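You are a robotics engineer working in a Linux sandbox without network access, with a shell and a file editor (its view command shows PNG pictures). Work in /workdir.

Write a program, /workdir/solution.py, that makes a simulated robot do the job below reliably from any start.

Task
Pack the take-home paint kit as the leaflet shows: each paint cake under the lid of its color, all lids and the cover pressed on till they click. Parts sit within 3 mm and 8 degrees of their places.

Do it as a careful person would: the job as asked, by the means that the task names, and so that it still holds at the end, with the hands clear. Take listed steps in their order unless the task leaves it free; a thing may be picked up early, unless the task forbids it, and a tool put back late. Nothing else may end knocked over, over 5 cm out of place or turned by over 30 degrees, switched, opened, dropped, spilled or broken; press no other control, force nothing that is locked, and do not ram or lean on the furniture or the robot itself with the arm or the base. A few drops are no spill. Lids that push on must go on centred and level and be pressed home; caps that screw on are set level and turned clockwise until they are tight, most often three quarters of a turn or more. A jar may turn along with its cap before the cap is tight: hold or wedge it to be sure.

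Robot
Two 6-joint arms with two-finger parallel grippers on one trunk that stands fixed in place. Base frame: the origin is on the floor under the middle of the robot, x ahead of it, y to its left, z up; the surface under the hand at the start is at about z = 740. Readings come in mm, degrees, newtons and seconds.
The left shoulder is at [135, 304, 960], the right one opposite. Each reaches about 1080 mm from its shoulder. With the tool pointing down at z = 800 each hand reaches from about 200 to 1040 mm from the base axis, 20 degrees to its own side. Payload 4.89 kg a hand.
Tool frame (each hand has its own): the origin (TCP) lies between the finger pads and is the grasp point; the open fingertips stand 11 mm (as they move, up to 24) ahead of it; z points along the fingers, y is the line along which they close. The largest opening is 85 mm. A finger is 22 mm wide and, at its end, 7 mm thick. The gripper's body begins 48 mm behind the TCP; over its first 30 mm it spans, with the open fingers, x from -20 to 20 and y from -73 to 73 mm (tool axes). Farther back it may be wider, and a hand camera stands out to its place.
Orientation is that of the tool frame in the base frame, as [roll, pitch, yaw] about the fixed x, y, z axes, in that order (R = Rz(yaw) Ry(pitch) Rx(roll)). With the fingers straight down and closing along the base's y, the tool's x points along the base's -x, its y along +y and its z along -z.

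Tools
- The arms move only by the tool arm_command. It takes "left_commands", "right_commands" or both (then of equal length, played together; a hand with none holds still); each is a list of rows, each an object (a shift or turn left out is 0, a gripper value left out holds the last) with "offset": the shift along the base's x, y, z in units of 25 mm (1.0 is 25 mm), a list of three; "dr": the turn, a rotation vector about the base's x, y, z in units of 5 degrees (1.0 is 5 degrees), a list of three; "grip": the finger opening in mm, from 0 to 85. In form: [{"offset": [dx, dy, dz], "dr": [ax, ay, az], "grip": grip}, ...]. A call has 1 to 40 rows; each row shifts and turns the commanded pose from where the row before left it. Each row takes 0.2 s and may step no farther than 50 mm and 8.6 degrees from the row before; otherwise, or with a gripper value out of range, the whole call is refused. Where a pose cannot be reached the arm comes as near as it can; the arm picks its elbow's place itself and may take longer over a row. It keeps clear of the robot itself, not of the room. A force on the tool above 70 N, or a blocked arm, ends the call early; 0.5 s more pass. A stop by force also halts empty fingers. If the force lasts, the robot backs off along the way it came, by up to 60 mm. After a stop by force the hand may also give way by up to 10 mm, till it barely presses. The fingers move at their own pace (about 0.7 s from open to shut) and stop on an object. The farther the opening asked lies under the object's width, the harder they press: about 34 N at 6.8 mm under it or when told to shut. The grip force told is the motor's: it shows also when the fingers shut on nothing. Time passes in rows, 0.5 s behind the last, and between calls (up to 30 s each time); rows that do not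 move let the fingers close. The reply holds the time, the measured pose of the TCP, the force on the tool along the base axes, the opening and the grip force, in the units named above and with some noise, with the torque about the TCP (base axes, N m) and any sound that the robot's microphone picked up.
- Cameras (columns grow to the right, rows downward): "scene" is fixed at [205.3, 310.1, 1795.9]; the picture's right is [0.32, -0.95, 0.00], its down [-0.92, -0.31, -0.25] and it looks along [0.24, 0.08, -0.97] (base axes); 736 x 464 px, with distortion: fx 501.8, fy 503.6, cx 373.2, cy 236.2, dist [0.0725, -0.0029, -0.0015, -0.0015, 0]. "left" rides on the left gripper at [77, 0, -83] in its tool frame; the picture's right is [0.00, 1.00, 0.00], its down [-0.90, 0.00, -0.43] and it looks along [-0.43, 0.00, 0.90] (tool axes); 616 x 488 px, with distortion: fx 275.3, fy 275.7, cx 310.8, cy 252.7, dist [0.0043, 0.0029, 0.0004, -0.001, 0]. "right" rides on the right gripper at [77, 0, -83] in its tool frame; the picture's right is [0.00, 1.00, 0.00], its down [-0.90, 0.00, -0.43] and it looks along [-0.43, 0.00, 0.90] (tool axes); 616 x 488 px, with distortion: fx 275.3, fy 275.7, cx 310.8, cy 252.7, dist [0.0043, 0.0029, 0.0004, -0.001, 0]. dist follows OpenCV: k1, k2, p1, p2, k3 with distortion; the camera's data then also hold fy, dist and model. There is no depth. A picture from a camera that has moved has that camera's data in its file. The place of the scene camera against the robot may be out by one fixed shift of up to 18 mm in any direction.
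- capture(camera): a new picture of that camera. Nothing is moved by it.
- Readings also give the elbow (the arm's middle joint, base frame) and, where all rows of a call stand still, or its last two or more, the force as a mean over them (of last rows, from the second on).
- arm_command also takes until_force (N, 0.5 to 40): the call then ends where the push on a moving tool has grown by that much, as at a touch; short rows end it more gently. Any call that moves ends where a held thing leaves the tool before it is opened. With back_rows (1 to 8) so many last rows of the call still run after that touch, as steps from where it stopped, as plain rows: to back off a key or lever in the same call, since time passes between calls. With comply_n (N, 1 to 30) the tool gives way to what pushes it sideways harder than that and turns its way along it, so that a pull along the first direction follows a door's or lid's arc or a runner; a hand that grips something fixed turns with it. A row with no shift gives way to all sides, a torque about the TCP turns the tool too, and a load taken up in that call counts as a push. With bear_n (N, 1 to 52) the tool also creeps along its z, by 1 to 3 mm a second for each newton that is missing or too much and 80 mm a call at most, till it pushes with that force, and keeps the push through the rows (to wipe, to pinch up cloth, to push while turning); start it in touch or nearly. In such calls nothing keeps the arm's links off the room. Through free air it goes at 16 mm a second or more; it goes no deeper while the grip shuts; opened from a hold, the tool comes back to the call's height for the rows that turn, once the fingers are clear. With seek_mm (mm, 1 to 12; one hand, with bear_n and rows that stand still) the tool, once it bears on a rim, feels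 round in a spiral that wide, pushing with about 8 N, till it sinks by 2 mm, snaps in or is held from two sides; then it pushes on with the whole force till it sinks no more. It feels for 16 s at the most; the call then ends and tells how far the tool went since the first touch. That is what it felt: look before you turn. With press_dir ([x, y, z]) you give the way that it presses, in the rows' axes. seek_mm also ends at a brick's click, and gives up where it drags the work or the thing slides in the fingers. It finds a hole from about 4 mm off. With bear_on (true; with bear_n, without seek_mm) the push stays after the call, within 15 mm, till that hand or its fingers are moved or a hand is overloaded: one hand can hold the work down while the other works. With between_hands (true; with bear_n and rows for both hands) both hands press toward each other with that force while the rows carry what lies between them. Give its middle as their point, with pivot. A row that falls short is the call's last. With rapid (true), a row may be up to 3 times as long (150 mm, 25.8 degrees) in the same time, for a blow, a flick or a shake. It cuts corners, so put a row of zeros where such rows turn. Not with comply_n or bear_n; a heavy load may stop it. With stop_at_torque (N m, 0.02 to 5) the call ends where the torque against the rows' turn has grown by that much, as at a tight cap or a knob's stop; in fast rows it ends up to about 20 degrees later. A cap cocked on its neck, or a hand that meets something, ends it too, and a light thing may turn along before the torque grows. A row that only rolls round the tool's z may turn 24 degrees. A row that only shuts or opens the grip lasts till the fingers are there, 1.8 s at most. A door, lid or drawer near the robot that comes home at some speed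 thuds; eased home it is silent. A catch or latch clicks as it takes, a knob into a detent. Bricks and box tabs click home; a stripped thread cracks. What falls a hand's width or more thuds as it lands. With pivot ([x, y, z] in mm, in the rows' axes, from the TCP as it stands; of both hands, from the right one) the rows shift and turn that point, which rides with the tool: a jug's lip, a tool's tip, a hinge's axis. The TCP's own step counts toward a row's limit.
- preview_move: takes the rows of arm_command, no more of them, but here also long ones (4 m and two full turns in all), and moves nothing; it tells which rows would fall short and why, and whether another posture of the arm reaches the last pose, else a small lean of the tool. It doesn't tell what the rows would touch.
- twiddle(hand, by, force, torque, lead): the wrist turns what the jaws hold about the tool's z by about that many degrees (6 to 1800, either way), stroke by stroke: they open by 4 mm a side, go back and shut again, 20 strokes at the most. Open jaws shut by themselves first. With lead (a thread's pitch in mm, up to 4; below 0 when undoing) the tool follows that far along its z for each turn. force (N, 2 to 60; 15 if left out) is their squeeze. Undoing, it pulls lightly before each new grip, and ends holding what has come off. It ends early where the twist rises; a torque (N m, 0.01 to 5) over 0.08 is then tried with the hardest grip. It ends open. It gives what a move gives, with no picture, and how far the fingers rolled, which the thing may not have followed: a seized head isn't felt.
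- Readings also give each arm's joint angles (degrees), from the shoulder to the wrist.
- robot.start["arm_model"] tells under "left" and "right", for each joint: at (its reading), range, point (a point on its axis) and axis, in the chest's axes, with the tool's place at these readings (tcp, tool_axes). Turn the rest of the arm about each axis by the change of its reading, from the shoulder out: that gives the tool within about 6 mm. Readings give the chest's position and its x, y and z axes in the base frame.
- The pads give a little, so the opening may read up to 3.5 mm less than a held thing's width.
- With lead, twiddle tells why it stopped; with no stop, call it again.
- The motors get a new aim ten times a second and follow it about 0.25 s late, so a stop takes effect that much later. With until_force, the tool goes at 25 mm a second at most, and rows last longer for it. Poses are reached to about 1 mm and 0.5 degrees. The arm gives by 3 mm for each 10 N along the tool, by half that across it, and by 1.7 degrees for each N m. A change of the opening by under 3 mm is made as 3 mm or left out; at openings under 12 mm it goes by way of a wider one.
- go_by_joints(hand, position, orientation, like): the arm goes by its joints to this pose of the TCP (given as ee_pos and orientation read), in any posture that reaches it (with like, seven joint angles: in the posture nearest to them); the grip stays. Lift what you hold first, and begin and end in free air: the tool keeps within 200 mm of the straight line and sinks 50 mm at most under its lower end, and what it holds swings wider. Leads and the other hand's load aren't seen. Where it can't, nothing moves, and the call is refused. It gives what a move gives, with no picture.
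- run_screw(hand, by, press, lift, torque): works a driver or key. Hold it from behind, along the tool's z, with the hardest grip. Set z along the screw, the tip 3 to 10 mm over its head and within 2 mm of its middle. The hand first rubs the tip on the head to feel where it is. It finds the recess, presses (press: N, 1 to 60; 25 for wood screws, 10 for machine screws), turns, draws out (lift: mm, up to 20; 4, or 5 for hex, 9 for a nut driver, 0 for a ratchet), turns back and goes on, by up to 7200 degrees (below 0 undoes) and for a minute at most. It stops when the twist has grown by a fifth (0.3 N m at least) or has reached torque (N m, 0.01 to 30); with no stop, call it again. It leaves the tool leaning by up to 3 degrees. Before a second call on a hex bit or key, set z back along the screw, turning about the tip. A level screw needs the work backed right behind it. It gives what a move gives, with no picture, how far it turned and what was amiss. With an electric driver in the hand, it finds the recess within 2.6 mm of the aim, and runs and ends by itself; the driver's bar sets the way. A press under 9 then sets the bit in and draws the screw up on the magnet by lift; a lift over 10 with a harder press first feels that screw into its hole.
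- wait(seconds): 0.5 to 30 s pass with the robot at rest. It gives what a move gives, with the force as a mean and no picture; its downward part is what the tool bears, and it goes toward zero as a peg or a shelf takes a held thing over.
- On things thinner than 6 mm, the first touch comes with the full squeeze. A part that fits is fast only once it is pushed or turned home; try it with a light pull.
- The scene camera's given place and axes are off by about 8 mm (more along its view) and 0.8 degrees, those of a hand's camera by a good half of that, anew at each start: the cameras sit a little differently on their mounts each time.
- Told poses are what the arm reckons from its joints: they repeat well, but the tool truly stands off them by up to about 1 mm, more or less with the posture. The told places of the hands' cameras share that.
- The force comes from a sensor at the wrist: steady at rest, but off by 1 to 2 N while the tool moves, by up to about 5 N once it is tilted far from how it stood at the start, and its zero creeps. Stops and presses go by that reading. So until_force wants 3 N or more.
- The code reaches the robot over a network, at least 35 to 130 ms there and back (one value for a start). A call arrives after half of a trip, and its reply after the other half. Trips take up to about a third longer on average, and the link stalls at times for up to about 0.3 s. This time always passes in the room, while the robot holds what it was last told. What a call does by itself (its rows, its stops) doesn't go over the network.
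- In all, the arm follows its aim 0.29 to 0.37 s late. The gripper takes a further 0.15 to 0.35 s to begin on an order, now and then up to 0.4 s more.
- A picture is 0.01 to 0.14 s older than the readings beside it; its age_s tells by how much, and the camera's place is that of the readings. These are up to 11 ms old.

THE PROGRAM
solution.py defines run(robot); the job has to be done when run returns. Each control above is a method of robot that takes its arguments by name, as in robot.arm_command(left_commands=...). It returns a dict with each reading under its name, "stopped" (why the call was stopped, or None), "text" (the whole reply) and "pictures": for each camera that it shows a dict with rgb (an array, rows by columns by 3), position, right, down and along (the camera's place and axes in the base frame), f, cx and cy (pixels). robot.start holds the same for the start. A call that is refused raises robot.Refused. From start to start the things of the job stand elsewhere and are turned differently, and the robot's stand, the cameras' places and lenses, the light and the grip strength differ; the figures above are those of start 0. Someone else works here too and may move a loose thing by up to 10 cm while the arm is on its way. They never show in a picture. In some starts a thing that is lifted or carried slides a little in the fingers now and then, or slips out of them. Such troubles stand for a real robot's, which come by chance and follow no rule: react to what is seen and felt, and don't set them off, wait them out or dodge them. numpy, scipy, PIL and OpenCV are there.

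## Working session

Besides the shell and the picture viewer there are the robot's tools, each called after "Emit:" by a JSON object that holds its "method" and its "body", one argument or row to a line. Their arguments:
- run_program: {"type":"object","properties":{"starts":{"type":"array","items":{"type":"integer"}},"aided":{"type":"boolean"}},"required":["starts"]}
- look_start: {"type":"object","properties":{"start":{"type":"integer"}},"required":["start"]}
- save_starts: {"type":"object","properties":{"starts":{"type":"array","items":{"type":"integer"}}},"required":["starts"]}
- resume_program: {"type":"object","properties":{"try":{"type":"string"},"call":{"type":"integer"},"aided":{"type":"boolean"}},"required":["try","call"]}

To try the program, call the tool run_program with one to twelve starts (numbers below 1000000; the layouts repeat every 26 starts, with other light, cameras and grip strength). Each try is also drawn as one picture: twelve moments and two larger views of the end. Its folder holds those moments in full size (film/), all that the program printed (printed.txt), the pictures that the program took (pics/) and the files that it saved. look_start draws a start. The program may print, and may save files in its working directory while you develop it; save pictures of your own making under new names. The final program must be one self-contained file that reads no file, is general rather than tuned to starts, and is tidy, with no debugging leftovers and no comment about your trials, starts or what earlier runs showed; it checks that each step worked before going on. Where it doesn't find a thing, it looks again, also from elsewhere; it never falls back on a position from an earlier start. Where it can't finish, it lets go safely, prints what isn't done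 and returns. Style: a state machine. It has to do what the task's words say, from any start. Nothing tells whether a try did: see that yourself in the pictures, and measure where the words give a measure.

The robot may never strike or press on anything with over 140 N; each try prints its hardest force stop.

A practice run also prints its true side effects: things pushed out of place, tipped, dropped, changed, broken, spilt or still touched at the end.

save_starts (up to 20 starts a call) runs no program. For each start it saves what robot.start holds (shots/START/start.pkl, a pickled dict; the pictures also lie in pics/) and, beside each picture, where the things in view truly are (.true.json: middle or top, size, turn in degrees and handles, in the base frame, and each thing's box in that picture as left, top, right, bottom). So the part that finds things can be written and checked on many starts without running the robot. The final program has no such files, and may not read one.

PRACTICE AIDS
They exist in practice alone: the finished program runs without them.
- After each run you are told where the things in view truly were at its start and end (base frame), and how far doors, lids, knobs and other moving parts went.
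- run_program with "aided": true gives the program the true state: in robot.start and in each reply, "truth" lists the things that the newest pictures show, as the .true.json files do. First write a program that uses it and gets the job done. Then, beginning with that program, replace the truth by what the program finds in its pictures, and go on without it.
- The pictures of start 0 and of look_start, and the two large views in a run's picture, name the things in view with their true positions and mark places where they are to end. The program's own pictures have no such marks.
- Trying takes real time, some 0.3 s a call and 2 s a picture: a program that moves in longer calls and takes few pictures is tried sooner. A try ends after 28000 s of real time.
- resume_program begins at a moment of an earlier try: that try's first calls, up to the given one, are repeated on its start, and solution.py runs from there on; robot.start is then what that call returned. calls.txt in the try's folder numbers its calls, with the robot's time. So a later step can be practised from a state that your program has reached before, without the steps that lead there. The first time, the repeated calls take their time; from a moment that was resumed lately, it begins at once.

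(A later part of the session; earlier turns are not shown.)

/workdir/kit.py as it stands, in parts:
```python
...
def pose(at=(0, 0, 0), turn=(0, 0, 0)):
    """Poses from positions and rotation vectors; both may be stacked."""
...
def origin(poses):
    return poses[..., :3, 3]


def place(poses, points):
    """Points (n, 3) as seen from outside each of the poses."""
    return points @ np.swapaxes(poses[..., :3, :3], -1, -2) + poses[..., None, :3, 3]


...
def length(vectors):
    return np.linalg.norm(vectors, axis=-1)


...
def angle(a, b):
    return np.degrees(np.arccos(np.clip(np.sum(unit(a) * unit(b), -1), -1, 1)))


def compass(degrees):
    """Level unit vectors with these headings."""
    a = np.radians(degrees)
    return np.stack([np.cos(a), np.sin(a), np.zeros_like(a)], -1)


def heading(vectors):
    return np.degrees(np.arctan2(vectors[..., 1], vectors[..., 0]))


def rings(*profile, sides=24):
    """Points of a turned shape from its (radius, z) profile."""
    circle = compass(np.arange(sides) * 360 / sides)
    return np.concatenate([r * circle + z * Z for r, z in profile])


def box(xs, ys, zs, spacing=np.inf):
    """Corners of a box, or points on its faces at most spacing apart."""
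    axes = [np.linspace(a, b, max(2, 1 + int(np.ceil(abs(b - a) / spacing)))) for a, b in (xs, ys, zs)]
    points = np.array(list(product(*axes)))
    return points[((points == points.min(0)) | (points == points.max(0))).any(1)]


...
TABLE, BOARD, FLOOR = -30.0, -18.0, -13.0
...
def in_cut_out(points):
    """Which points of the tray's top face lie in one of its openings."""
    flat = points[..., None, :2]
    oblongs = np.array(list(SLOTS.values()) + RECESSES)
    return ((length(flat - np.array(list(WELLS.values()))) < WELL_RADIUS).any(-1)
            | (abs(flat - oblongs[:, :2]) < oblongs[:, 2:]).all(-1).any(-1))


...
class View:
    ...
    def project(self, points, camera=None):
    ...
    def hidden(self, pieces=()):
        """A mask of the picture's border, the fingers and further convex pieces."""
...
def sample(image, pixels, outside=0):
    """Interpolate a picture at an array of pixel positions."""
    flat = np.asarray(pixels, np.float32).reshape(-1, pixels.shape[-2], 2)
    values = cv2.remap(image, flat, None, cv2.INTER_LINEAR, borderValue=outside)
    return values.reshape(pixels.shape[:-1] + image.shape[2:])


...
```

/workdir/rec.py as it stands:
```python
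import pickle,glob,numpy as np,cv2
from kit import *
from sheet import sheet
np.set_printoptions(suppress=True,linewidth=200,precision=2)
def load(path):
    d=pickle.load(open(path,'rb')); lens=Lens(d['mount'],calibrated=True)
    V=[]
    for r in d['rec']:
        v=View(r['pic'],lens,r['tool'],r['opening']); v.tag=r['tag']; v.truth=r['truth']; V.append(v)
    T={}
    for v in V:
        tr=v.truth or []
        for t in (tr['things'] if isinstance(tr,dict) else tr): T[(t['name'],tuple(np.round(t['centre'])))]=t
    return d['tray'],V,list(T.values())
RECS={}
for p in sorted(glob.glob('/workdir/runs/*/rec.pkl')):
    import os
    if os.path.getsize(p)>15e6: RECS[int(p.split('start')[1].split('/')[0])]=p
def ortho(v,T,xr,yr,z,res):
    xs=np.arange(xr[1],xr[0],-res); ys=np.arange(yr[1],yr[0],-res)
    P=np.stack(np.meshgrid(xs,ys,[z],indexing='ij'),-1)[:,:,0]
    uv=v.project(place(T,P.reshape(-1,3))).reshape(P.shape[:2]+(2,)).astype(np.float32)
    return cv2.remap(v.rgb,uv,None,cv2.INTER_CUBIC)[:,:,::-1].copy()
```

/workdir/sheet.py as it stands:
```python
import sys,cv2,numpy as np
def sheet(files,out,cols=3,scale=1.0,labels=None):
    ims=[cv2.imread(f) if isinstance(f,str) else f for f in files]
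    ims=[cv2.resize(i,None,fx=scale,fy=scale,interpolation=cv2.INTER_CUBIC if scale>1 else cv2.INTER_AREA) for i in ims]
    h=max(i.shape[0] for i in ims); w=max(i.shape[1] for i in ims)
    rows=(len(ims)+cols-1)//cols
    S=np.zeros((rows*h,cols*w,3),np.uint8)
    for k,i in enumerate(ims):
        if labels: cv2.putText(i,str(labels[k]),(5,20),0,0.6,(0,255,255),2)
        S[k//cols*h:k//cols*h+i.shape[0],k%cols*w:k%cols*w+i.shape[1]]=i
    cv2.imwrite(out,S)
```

View /workdir/v/a.png

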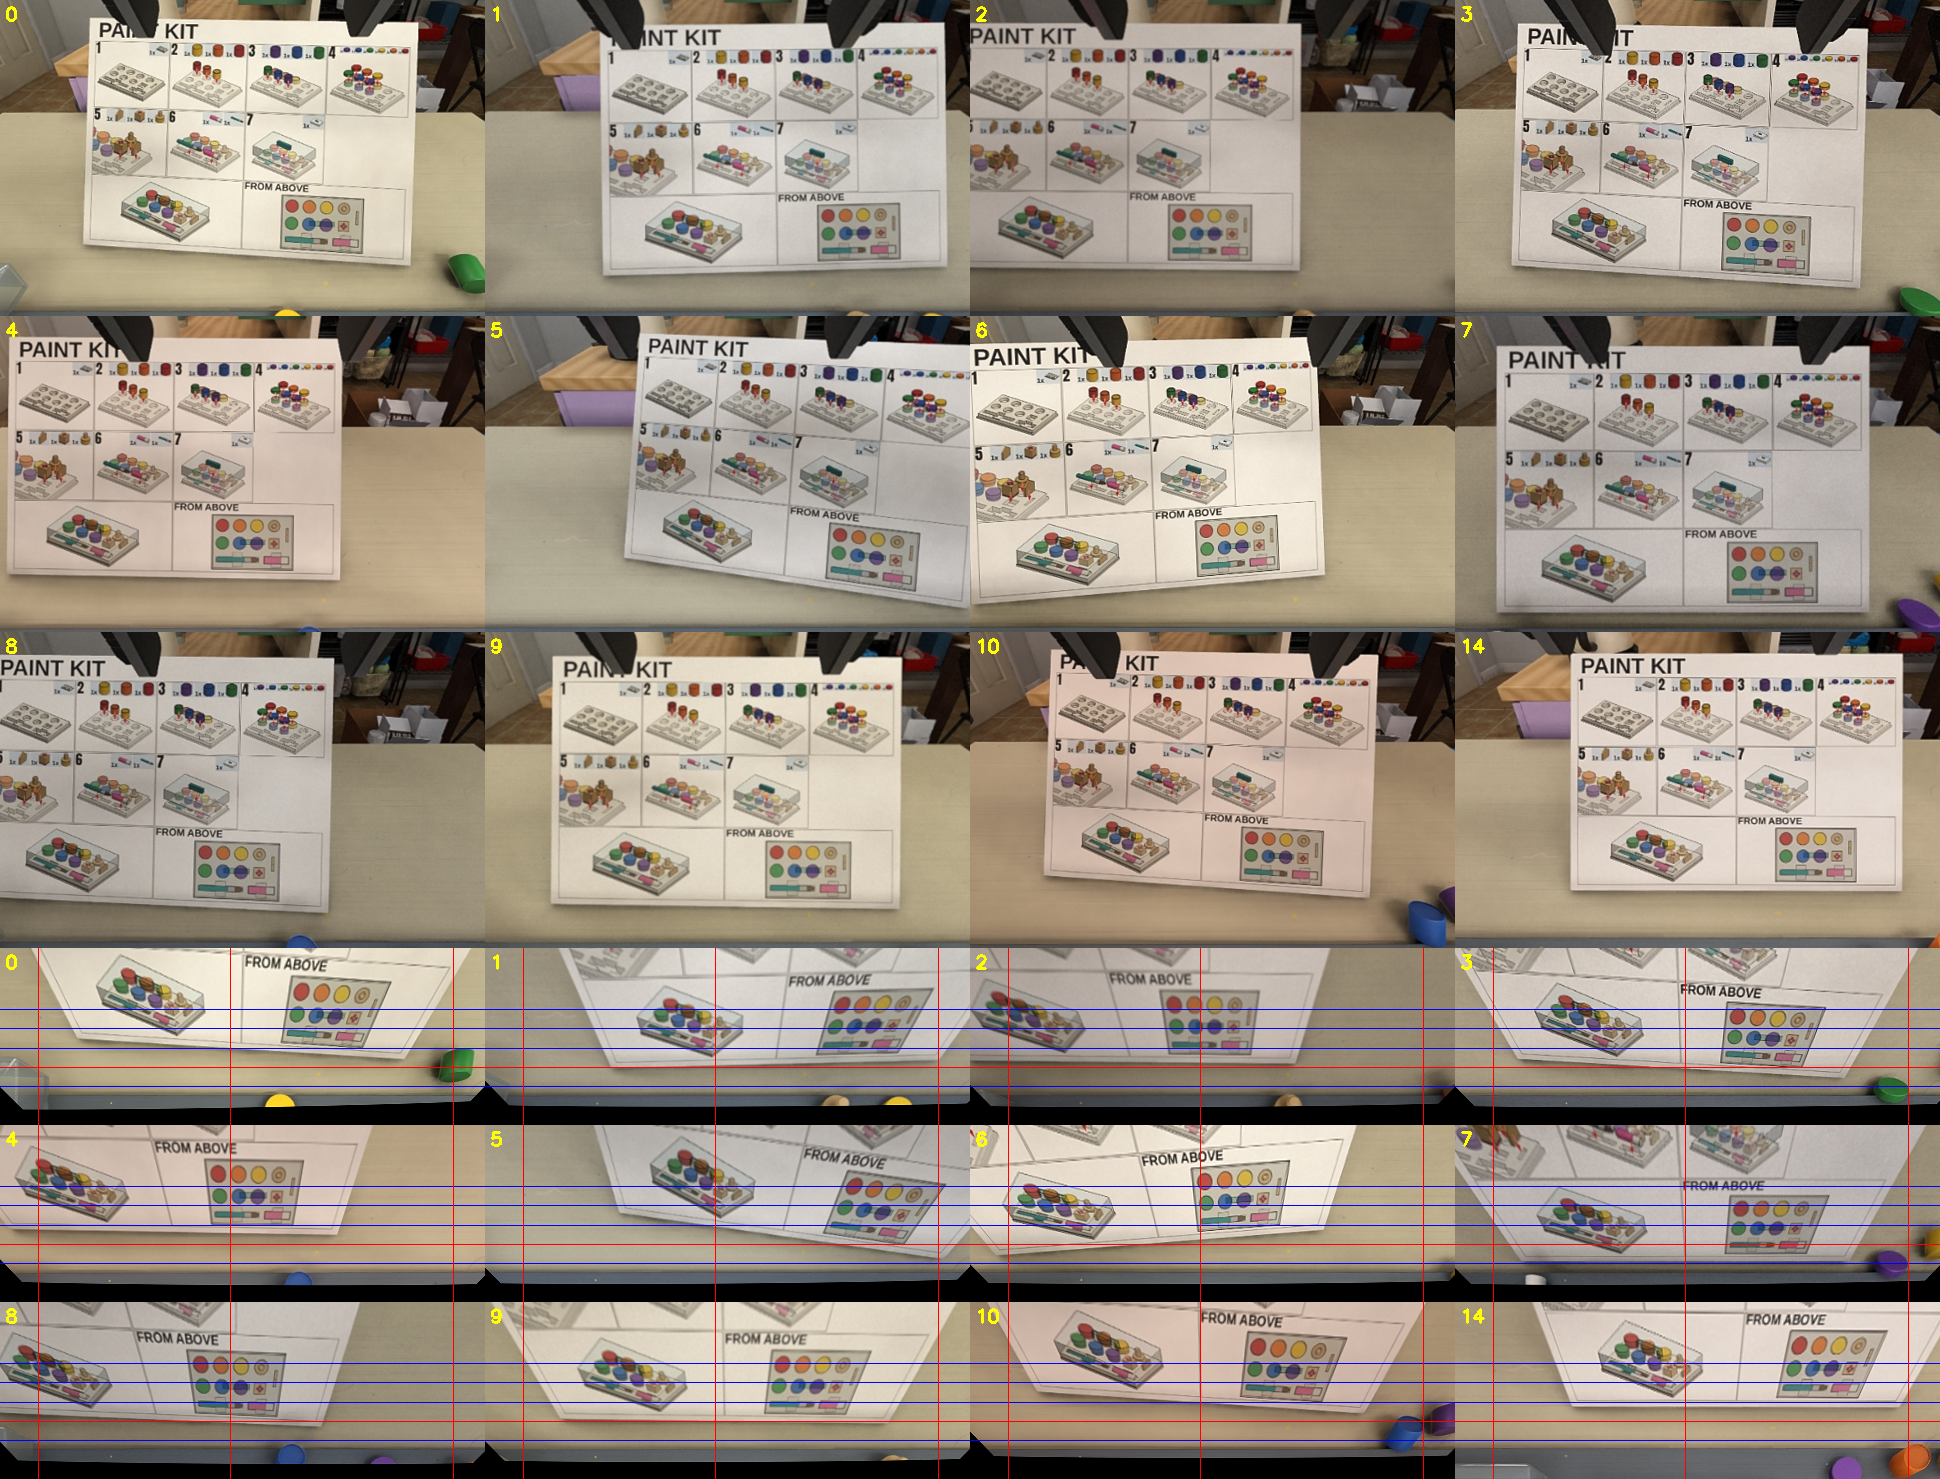

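```bash
cd /workdir && python - <<'E'
from rec import *
g=np.array(list(product(np.arange(-70,71,2.),np.arange(-108,109,2.),[0])))
top=g[~np.any([in_cut_out(g+d) for d in (2*X,-2*X,2*Y,-2*Y)],0)]
wells=g[np.all([in_cut_out(g+d) for d in (3*X,-3*X,3*Y,-3*Y)],0)]
brd=np.array(list(product(np.r_[np.arange(-115,-90,3.),np.arange(92,125,3.)],np.arange(-108,109,4.),[BOARD])))
for s in sorted(RECS):
    tray,V,T=load(RECS[s]); o=[]
    for v in V[1:9:2]:
        def col(P):
            uv=v.project(place(tray,P)); ok=sample(v.hidden(),uv,1)<.5
            c=sample(v.rgb,uv)[ok].astype(float); m=np.median(c,0); return '%3d %.2f %.2f'%(m[1],np.median(c[:,0]/c[:,1]),np.median(c[:,2]/c[:,1]))
        o.append(col(top)+'|'+col(wells)+'|'+col(brd))
    print('%2d'%s,'   '.join(o[:3]))
E
python - <<'E'
from rec import *
def crops(name,n=14,size=50,pred=lambda t:True):
    out=[]
    for s in sorted(RECS):
        tray,V,T=load(RECS[s])
        for t in T:
            if name in t['name'] and pred(t):
                c=np.array(t['centre']); best=[]
                for v in V:
                    uv=v.project(c[None]); 
                    if 40<uv[0,0]<576 and 40<uv[0,1]<290: best.append((length(c-origin(v.camera)),v,uv[0]))
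                best.sort(key=lambda b:b[0])
                for d,v,uv in best[:2]:
                    r=size/2*275/((c-origin(v.camera))@v.camera[:3,2]); k=80/r
                    out.append(cv2.warpAffine(v.rgb[:,:,::-1],np.array([[k,0,80-k*uv[0]],[0,k,80-k*uv[1]]]),(160,160),flags=cv2.INTER_CUBIC))
    return out
I=crops('dauber',size=70)[:24]+crops('stamp',size=70)[:24]+crops('cake',size=70,pred=lambda t:t['tilt']>60)[:24]+crops('brush',size=140)[:12]+crops('house',size=80)[:12]
sheet(I,'v/a.png',12)
E
```

```text
 0 244 1.02 0.93|155 1.04 0.90| 99 0.95 1.00   255 1.00 0.98|159 1.04 0.90|110 0.95 1.00   245 1.02 0.93|140 1.04 0.90|103 0.95 1.00
 1 235 1.00 0.99|142 1.01 0.98| 91 0.91 1.10   224 1.00 0.99|131 1.01 0.98| 87 0.92 1.10   197 1.01 0.98|109 1.01 0.98| 79 0.91 1.10
 2 230 1.04 0.97|139 1.05 0.96| 87 0.96 1.07   216 1.04 0.97|123 1.05 0.96| 79 0.96 1.06   182 1.04 0.97|101 1.05 0.95| 74 0.96 1.07
 3 217 1.02 0.98|136 1.04 0.95| 91 0.95 1.06   222 1.02 0.98|134 1.04 0.95| 96 0.95 1.06   217 1.02 0.97|122 1.04 0.95| 95 0.95 1.06
 4 213 1.06 0.95|135 1.10 0.92| 85 1.01 1.02   219 1.05 0.95|131 1.10 0.92| 89 1.01 1.02   217 1.07 0.94|117 1.10 0.91| 99 1.00 1.02
 5 242 1.00 1.00|144 1.01 0.99|102 0.91 1.11   231 1.00 1.00|146 1.01 0.99| 95 0.91 1.10   240 1.00 1.00|138 1.01 0.98| 91 0.91 1.10
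 6 233 1.03 0.94|143 1.05 0.92| 95 0.96 1.02   240 1.03 0.94|143 1.05 0.92| 97 0.96 1.02   221 1.04 0.94|124 1.05 0.91| 93 0.96 1.02
 7 213 1.02 0.98|129 1.04 0.96| 79 0.94 1.08   234 1.02 0.98|136 1.04 0.96| 90 0.95 1.07   190 1.03 0.97|107 1.04 0.96| 76 0.94 1.07
 8 212 1.02 0.97|129 1.04 0.95| 83 0.94 1.07   198 1.02 0.97|116 1.04 0.95| 75 0.95 1.07   200 1.02 0.97|112 1.04 0.95| 78 0.94 1.07
 9 224 1.03 0.94|145 1.04 0.91| 95 0.95 1.01   239 1.03 0.94|148 1.04 0.91|102 0.95 1.00   222 1.03 0.93|127 1.04 0.90| 99 0.95 1.00
10 197 1.10 0.92|122 1.13 0.90| 79 1.03 1.01   201 1.10 0.93|119 1.13 0.90| 83 1.03 1.01   187 1.11 0.92|104 1.13 0.90| 78 1.03 1.01
14 224 1.05 0.95|133 1.08 0.92| 93 0.99 1.02   232 1.04 0.96|141 1.08 0.92|102 0.99 1.02   228 1.05 0.95|131 1.08 0.92|100 0.99 1.02
```

View /workdir/v/a.png

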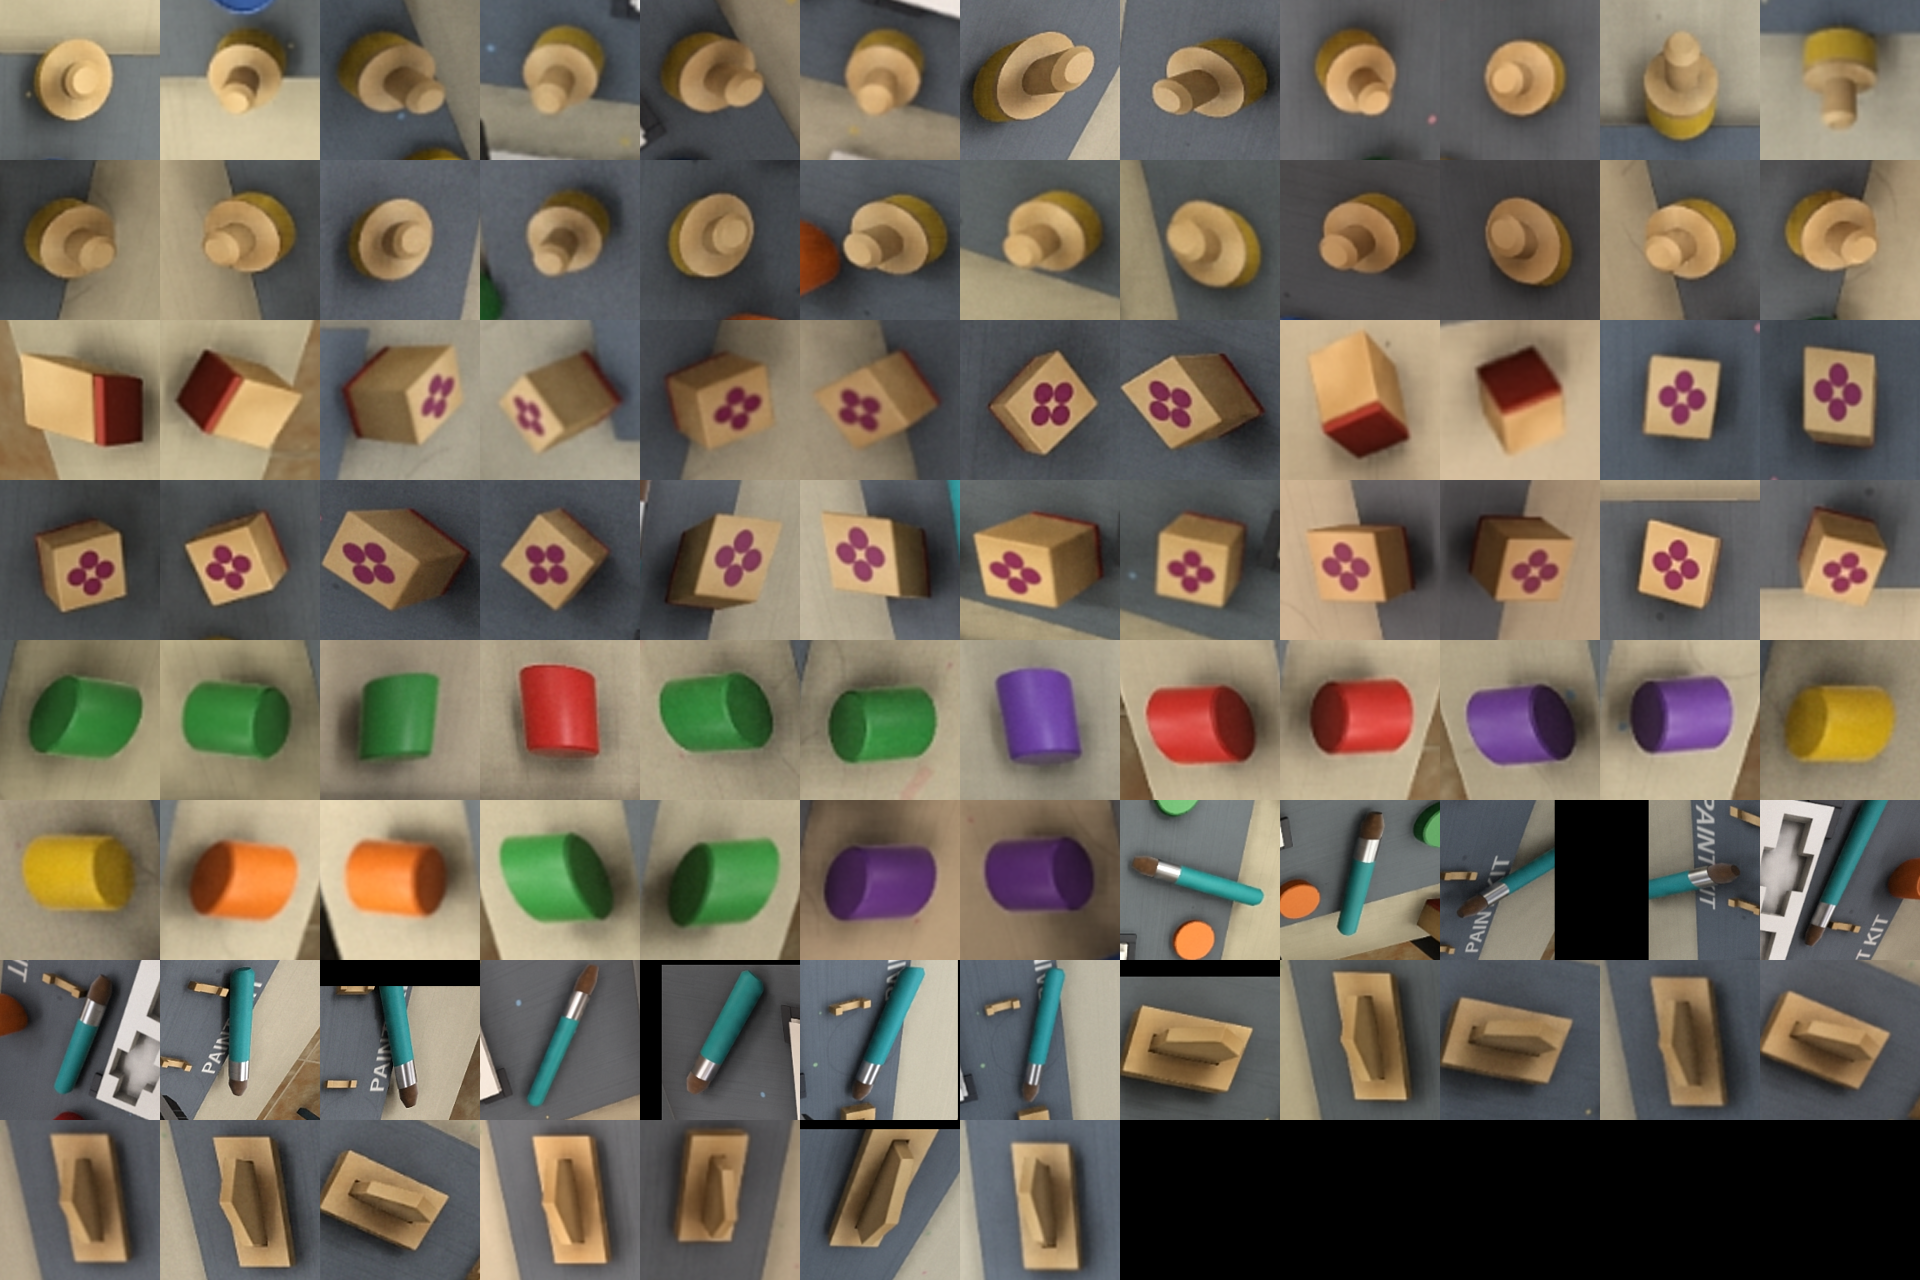

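```bash
cd /workdir && python - <<'E'
from rec import *
g=np.array(list(product(np.arange(-70,71,2.),np.arange(-108,109,2.),[0])))
wells=g[np.all([in_cut_out(g+d) for d in (3*X,-3*X,3*Y,-3*Y)],0)]
H={}
for s in sorted(RECS):
    tray,V,T=load(RECS[s])
    c=np.concatenate([sample(v.rgb,v.project(place(tray,wells)))[sample(v.hidden(),v.project(place(tray,wells)),1)<.5] for v in V[1:9]]).astype(float)
    gain=np.median(c[:,1:2]/(c+1e-3),0)
    for v in V[1:-1]:
        hsv=cv2.cvtColor((v.rgb*gain).astype(np.float32)/255,cv2.COLOR_RGB2HSV); hid=v.hidden()
        def add(k,P):
            uv=v.project(P); ok=(sample(hid,uv,1)<.5); u=uv[ok].round().astype(int)
            if ok.mean()>.9 and angle(origin(v.camera)-P.mean(0),Z)<50: H.setdefault(k,[]).append(hsv[u[:,1],u[:,0]])
        for t in T:
            c=np.array(t['centre']); n=t['name']; R=pose(c,t['yaw']*Z)
            if t['tilt']>3: continue
            if n in('paint cake','paint lid'):
                P=place(R,rings((14.5,t['size'][2]/2-1),(14.5,1-t['size'][2]/2),(8,0))); uv=v.project(c[None])
                if sample(hid,uv,1)[0]>.5: continue
                h=hsv[int(uv[0,1]),int(uv[0,0]),0]; k=min([(abs((h-a+180)%360-180),b) for a,b in zip([0,22,47,125,217,272],'roygbp')])[1]
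                add(n+' '+k,P)
            if 'dauber' in n:
                add('dauber top',place(R,rings((5,18),(12,1))))
                d=heading(origin(v.camera)-c)
                if angle(origin(v.camera)-c,Z)>25: add('sponge',c+16*compass(d+np.arange(-40,41,10))-12*Z)
            if 'stamp' in n:
                add('stamp top',place(R,np.array([[a,b,16] for a in(-10,10) for b in(-10,10)]))); add('flower',place(R,rings((5.5,16),sides=4)))
                add('stamp all',place(R,box((-12,12),(-12,12),(-9,14),8)))
            if 'house' in n: add('house',place(R,box((-15,15),(-1,1),(-8,5),8)))
            if 'brush' in n:
                for x in(-40,0,30,50): add('brush %d'%x,place(R,box((x-3,x+3),(-2,2),(-2,2))))
            if 'stick' in n:
                for x in(-20,25): add('stick %d'%x,place(R,box((x-3,x+3),(-4,4),(-4,4))))
            if 'cover' in n: add('handle',place(R,box((-20,20),(-3,3),(22,30))))
        add('table',place(tray,box((-205,-195),(-100,100),(TABLE,TABLE),20)))
        add('board',place(tray,box((95,120),(-100,100),(BOARD,BOARD),20)))
for k in sorted(H):
    a=np.concatenate(H[k]); m=np.median(a[:,0]) if 60<np.median(a[:,0])<300 else 0; h=(a[:,0]-m+180)%360-180+m
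    print('%-14s'%k,len(a),np.percentile(h,[3,20,50,80,97]).round(),np.percentile(a[:,1],[3,20,50,80,97]),np.percentile(a[:,2],[3,50,97]))
E
```

```text
board          4030 [206. 211. 213. 216. 220.] [0.15 0.17 0.19 0.2  0.65] [0.29 0.38 0.47]
brush -40      560 [183. 185. 186. 186. 187.] [0.62 0.66 0.71 0.73 0.76] [0.35 0.53 0.69]
brush 0        560 [183. 185. 186. 187. 188.] [0.6  0.64 0.69 0.72 0.75] [0.36 0.56 0.73]
brush 30       512 [ 82. 216. 224. 254. 379.] [0.01 0.03 0.06 0.09 0.14] [0.33 0.65 1.09]
brush 50       472 [18. 23. 25. 26. 28.] [0.21 0.38 0.46 0.5  0.53] [0.2  0.32 0.43]
dauber top     2206 [33. 35. 36. 38. 39.] [0.17 0.31 0.37 0.43 0.48] [0.4  0.66 0.87]
flower         136 [-32. -30. -27. -23.  -6.] [0.47 0.53 0.62 0.65 0.69] [0.38 0.48 0.56]
house          1380 [32. 34. 35. 37. 38.] [0.34 0.39 0.46 0.49 0.54] [0.34 0.46 0.79]
paint cake b   3846 [218. 220. 221. 222. 223.] [0.23 0.64 0.67 0.73 0.8 ] [0.25 0.55 0.72]
paint cake g   1224 [119. 129. 130. 133. 149.] [0.27 0.46 0.49 0.54 0.62] [0.21 0.42 0.52]
paint cake o   2803 [13. 20. 21. 22. 24.] [0.25 0.66 0.74 0.81 0.87] [0.28 0.62 0.78]
paint cake p   2585 [240. 262. 264. 265. 267.] [0.23 0.49 0.52 0.55 0.61] [0.24 0.48 0.6 ]
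paint cake r   2222 [-11.  -1.   1.   2.   2.] [0.34 0.63 0.66 0.73 0.79] [0.25 0.53 0.66]
paint cake y   3161 [43. 45. 47. 48. 49.] [0.34 0.66 0.74 0.8  0.87] [0.35 0.67 0.84]
paint lid b    2808 [218. 219. 219. 220. 221.] [0.6  0.68 0.72 0.75 0.8 ] [0.36 0.74 0.86]
paint lid g    2437 [129. 131. 133. 134. 136.] [0.37 0.41 0.46 0.52 0.62] [0.23 0.62 0.73]
paint lid o    3096 [20. 22. 24. 25. 26.] [0.47 0.61 0.7  0.8  0.85] [0.48 0.86 0.96]
paint lid p    360 [260. 262. 263. 264. 265.] [0.41 0.44 0.47 0.49 0.63] [0.28 0.67 0.74]
paint lid r    2228 [-2.  0.  1.  2.  3.] [0.53 0.62 0.69 0.75 0.79] [0.33 0.73 0.8 ]
paint lid y    4589 [45. 47. 49. 50. 52.] [0.56 0.64 0.74 0.81 0.9 ] [0.39 0.84 0.96]
sponge         432 [42. 43. 44. 45. 46.] [0.65 0.71 0.75 0.78 0.81] [0.27 0.36 0.57]
stamp all      1904 [-26.  28.  35.  37.  38.] [0.27 0.35 0.41 0.5  0.62] [0.27 0.61 0.84]
stamp top      128 [34. 36. 37. 37. 38.] [0.29 0.35 0.38 0.41 0.44] [0.62 0.75 0.87]
stick -20      400 [-37. -32. -30. -28. -26.] [0.42 0.48 0.52 0.55 0.58] [0.47 0.75 0.89]
stick 25       376 [ 39. 185. 217. 312. 382.] [0.   0.01 0.02 0.05 0.21] [0.5  0.79 0.97]
table          282 [-140.   41.   47.   51.  101.] [0.08 0.1  0.11 0.13 0.76] [0.33 0.68 0.76]
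```

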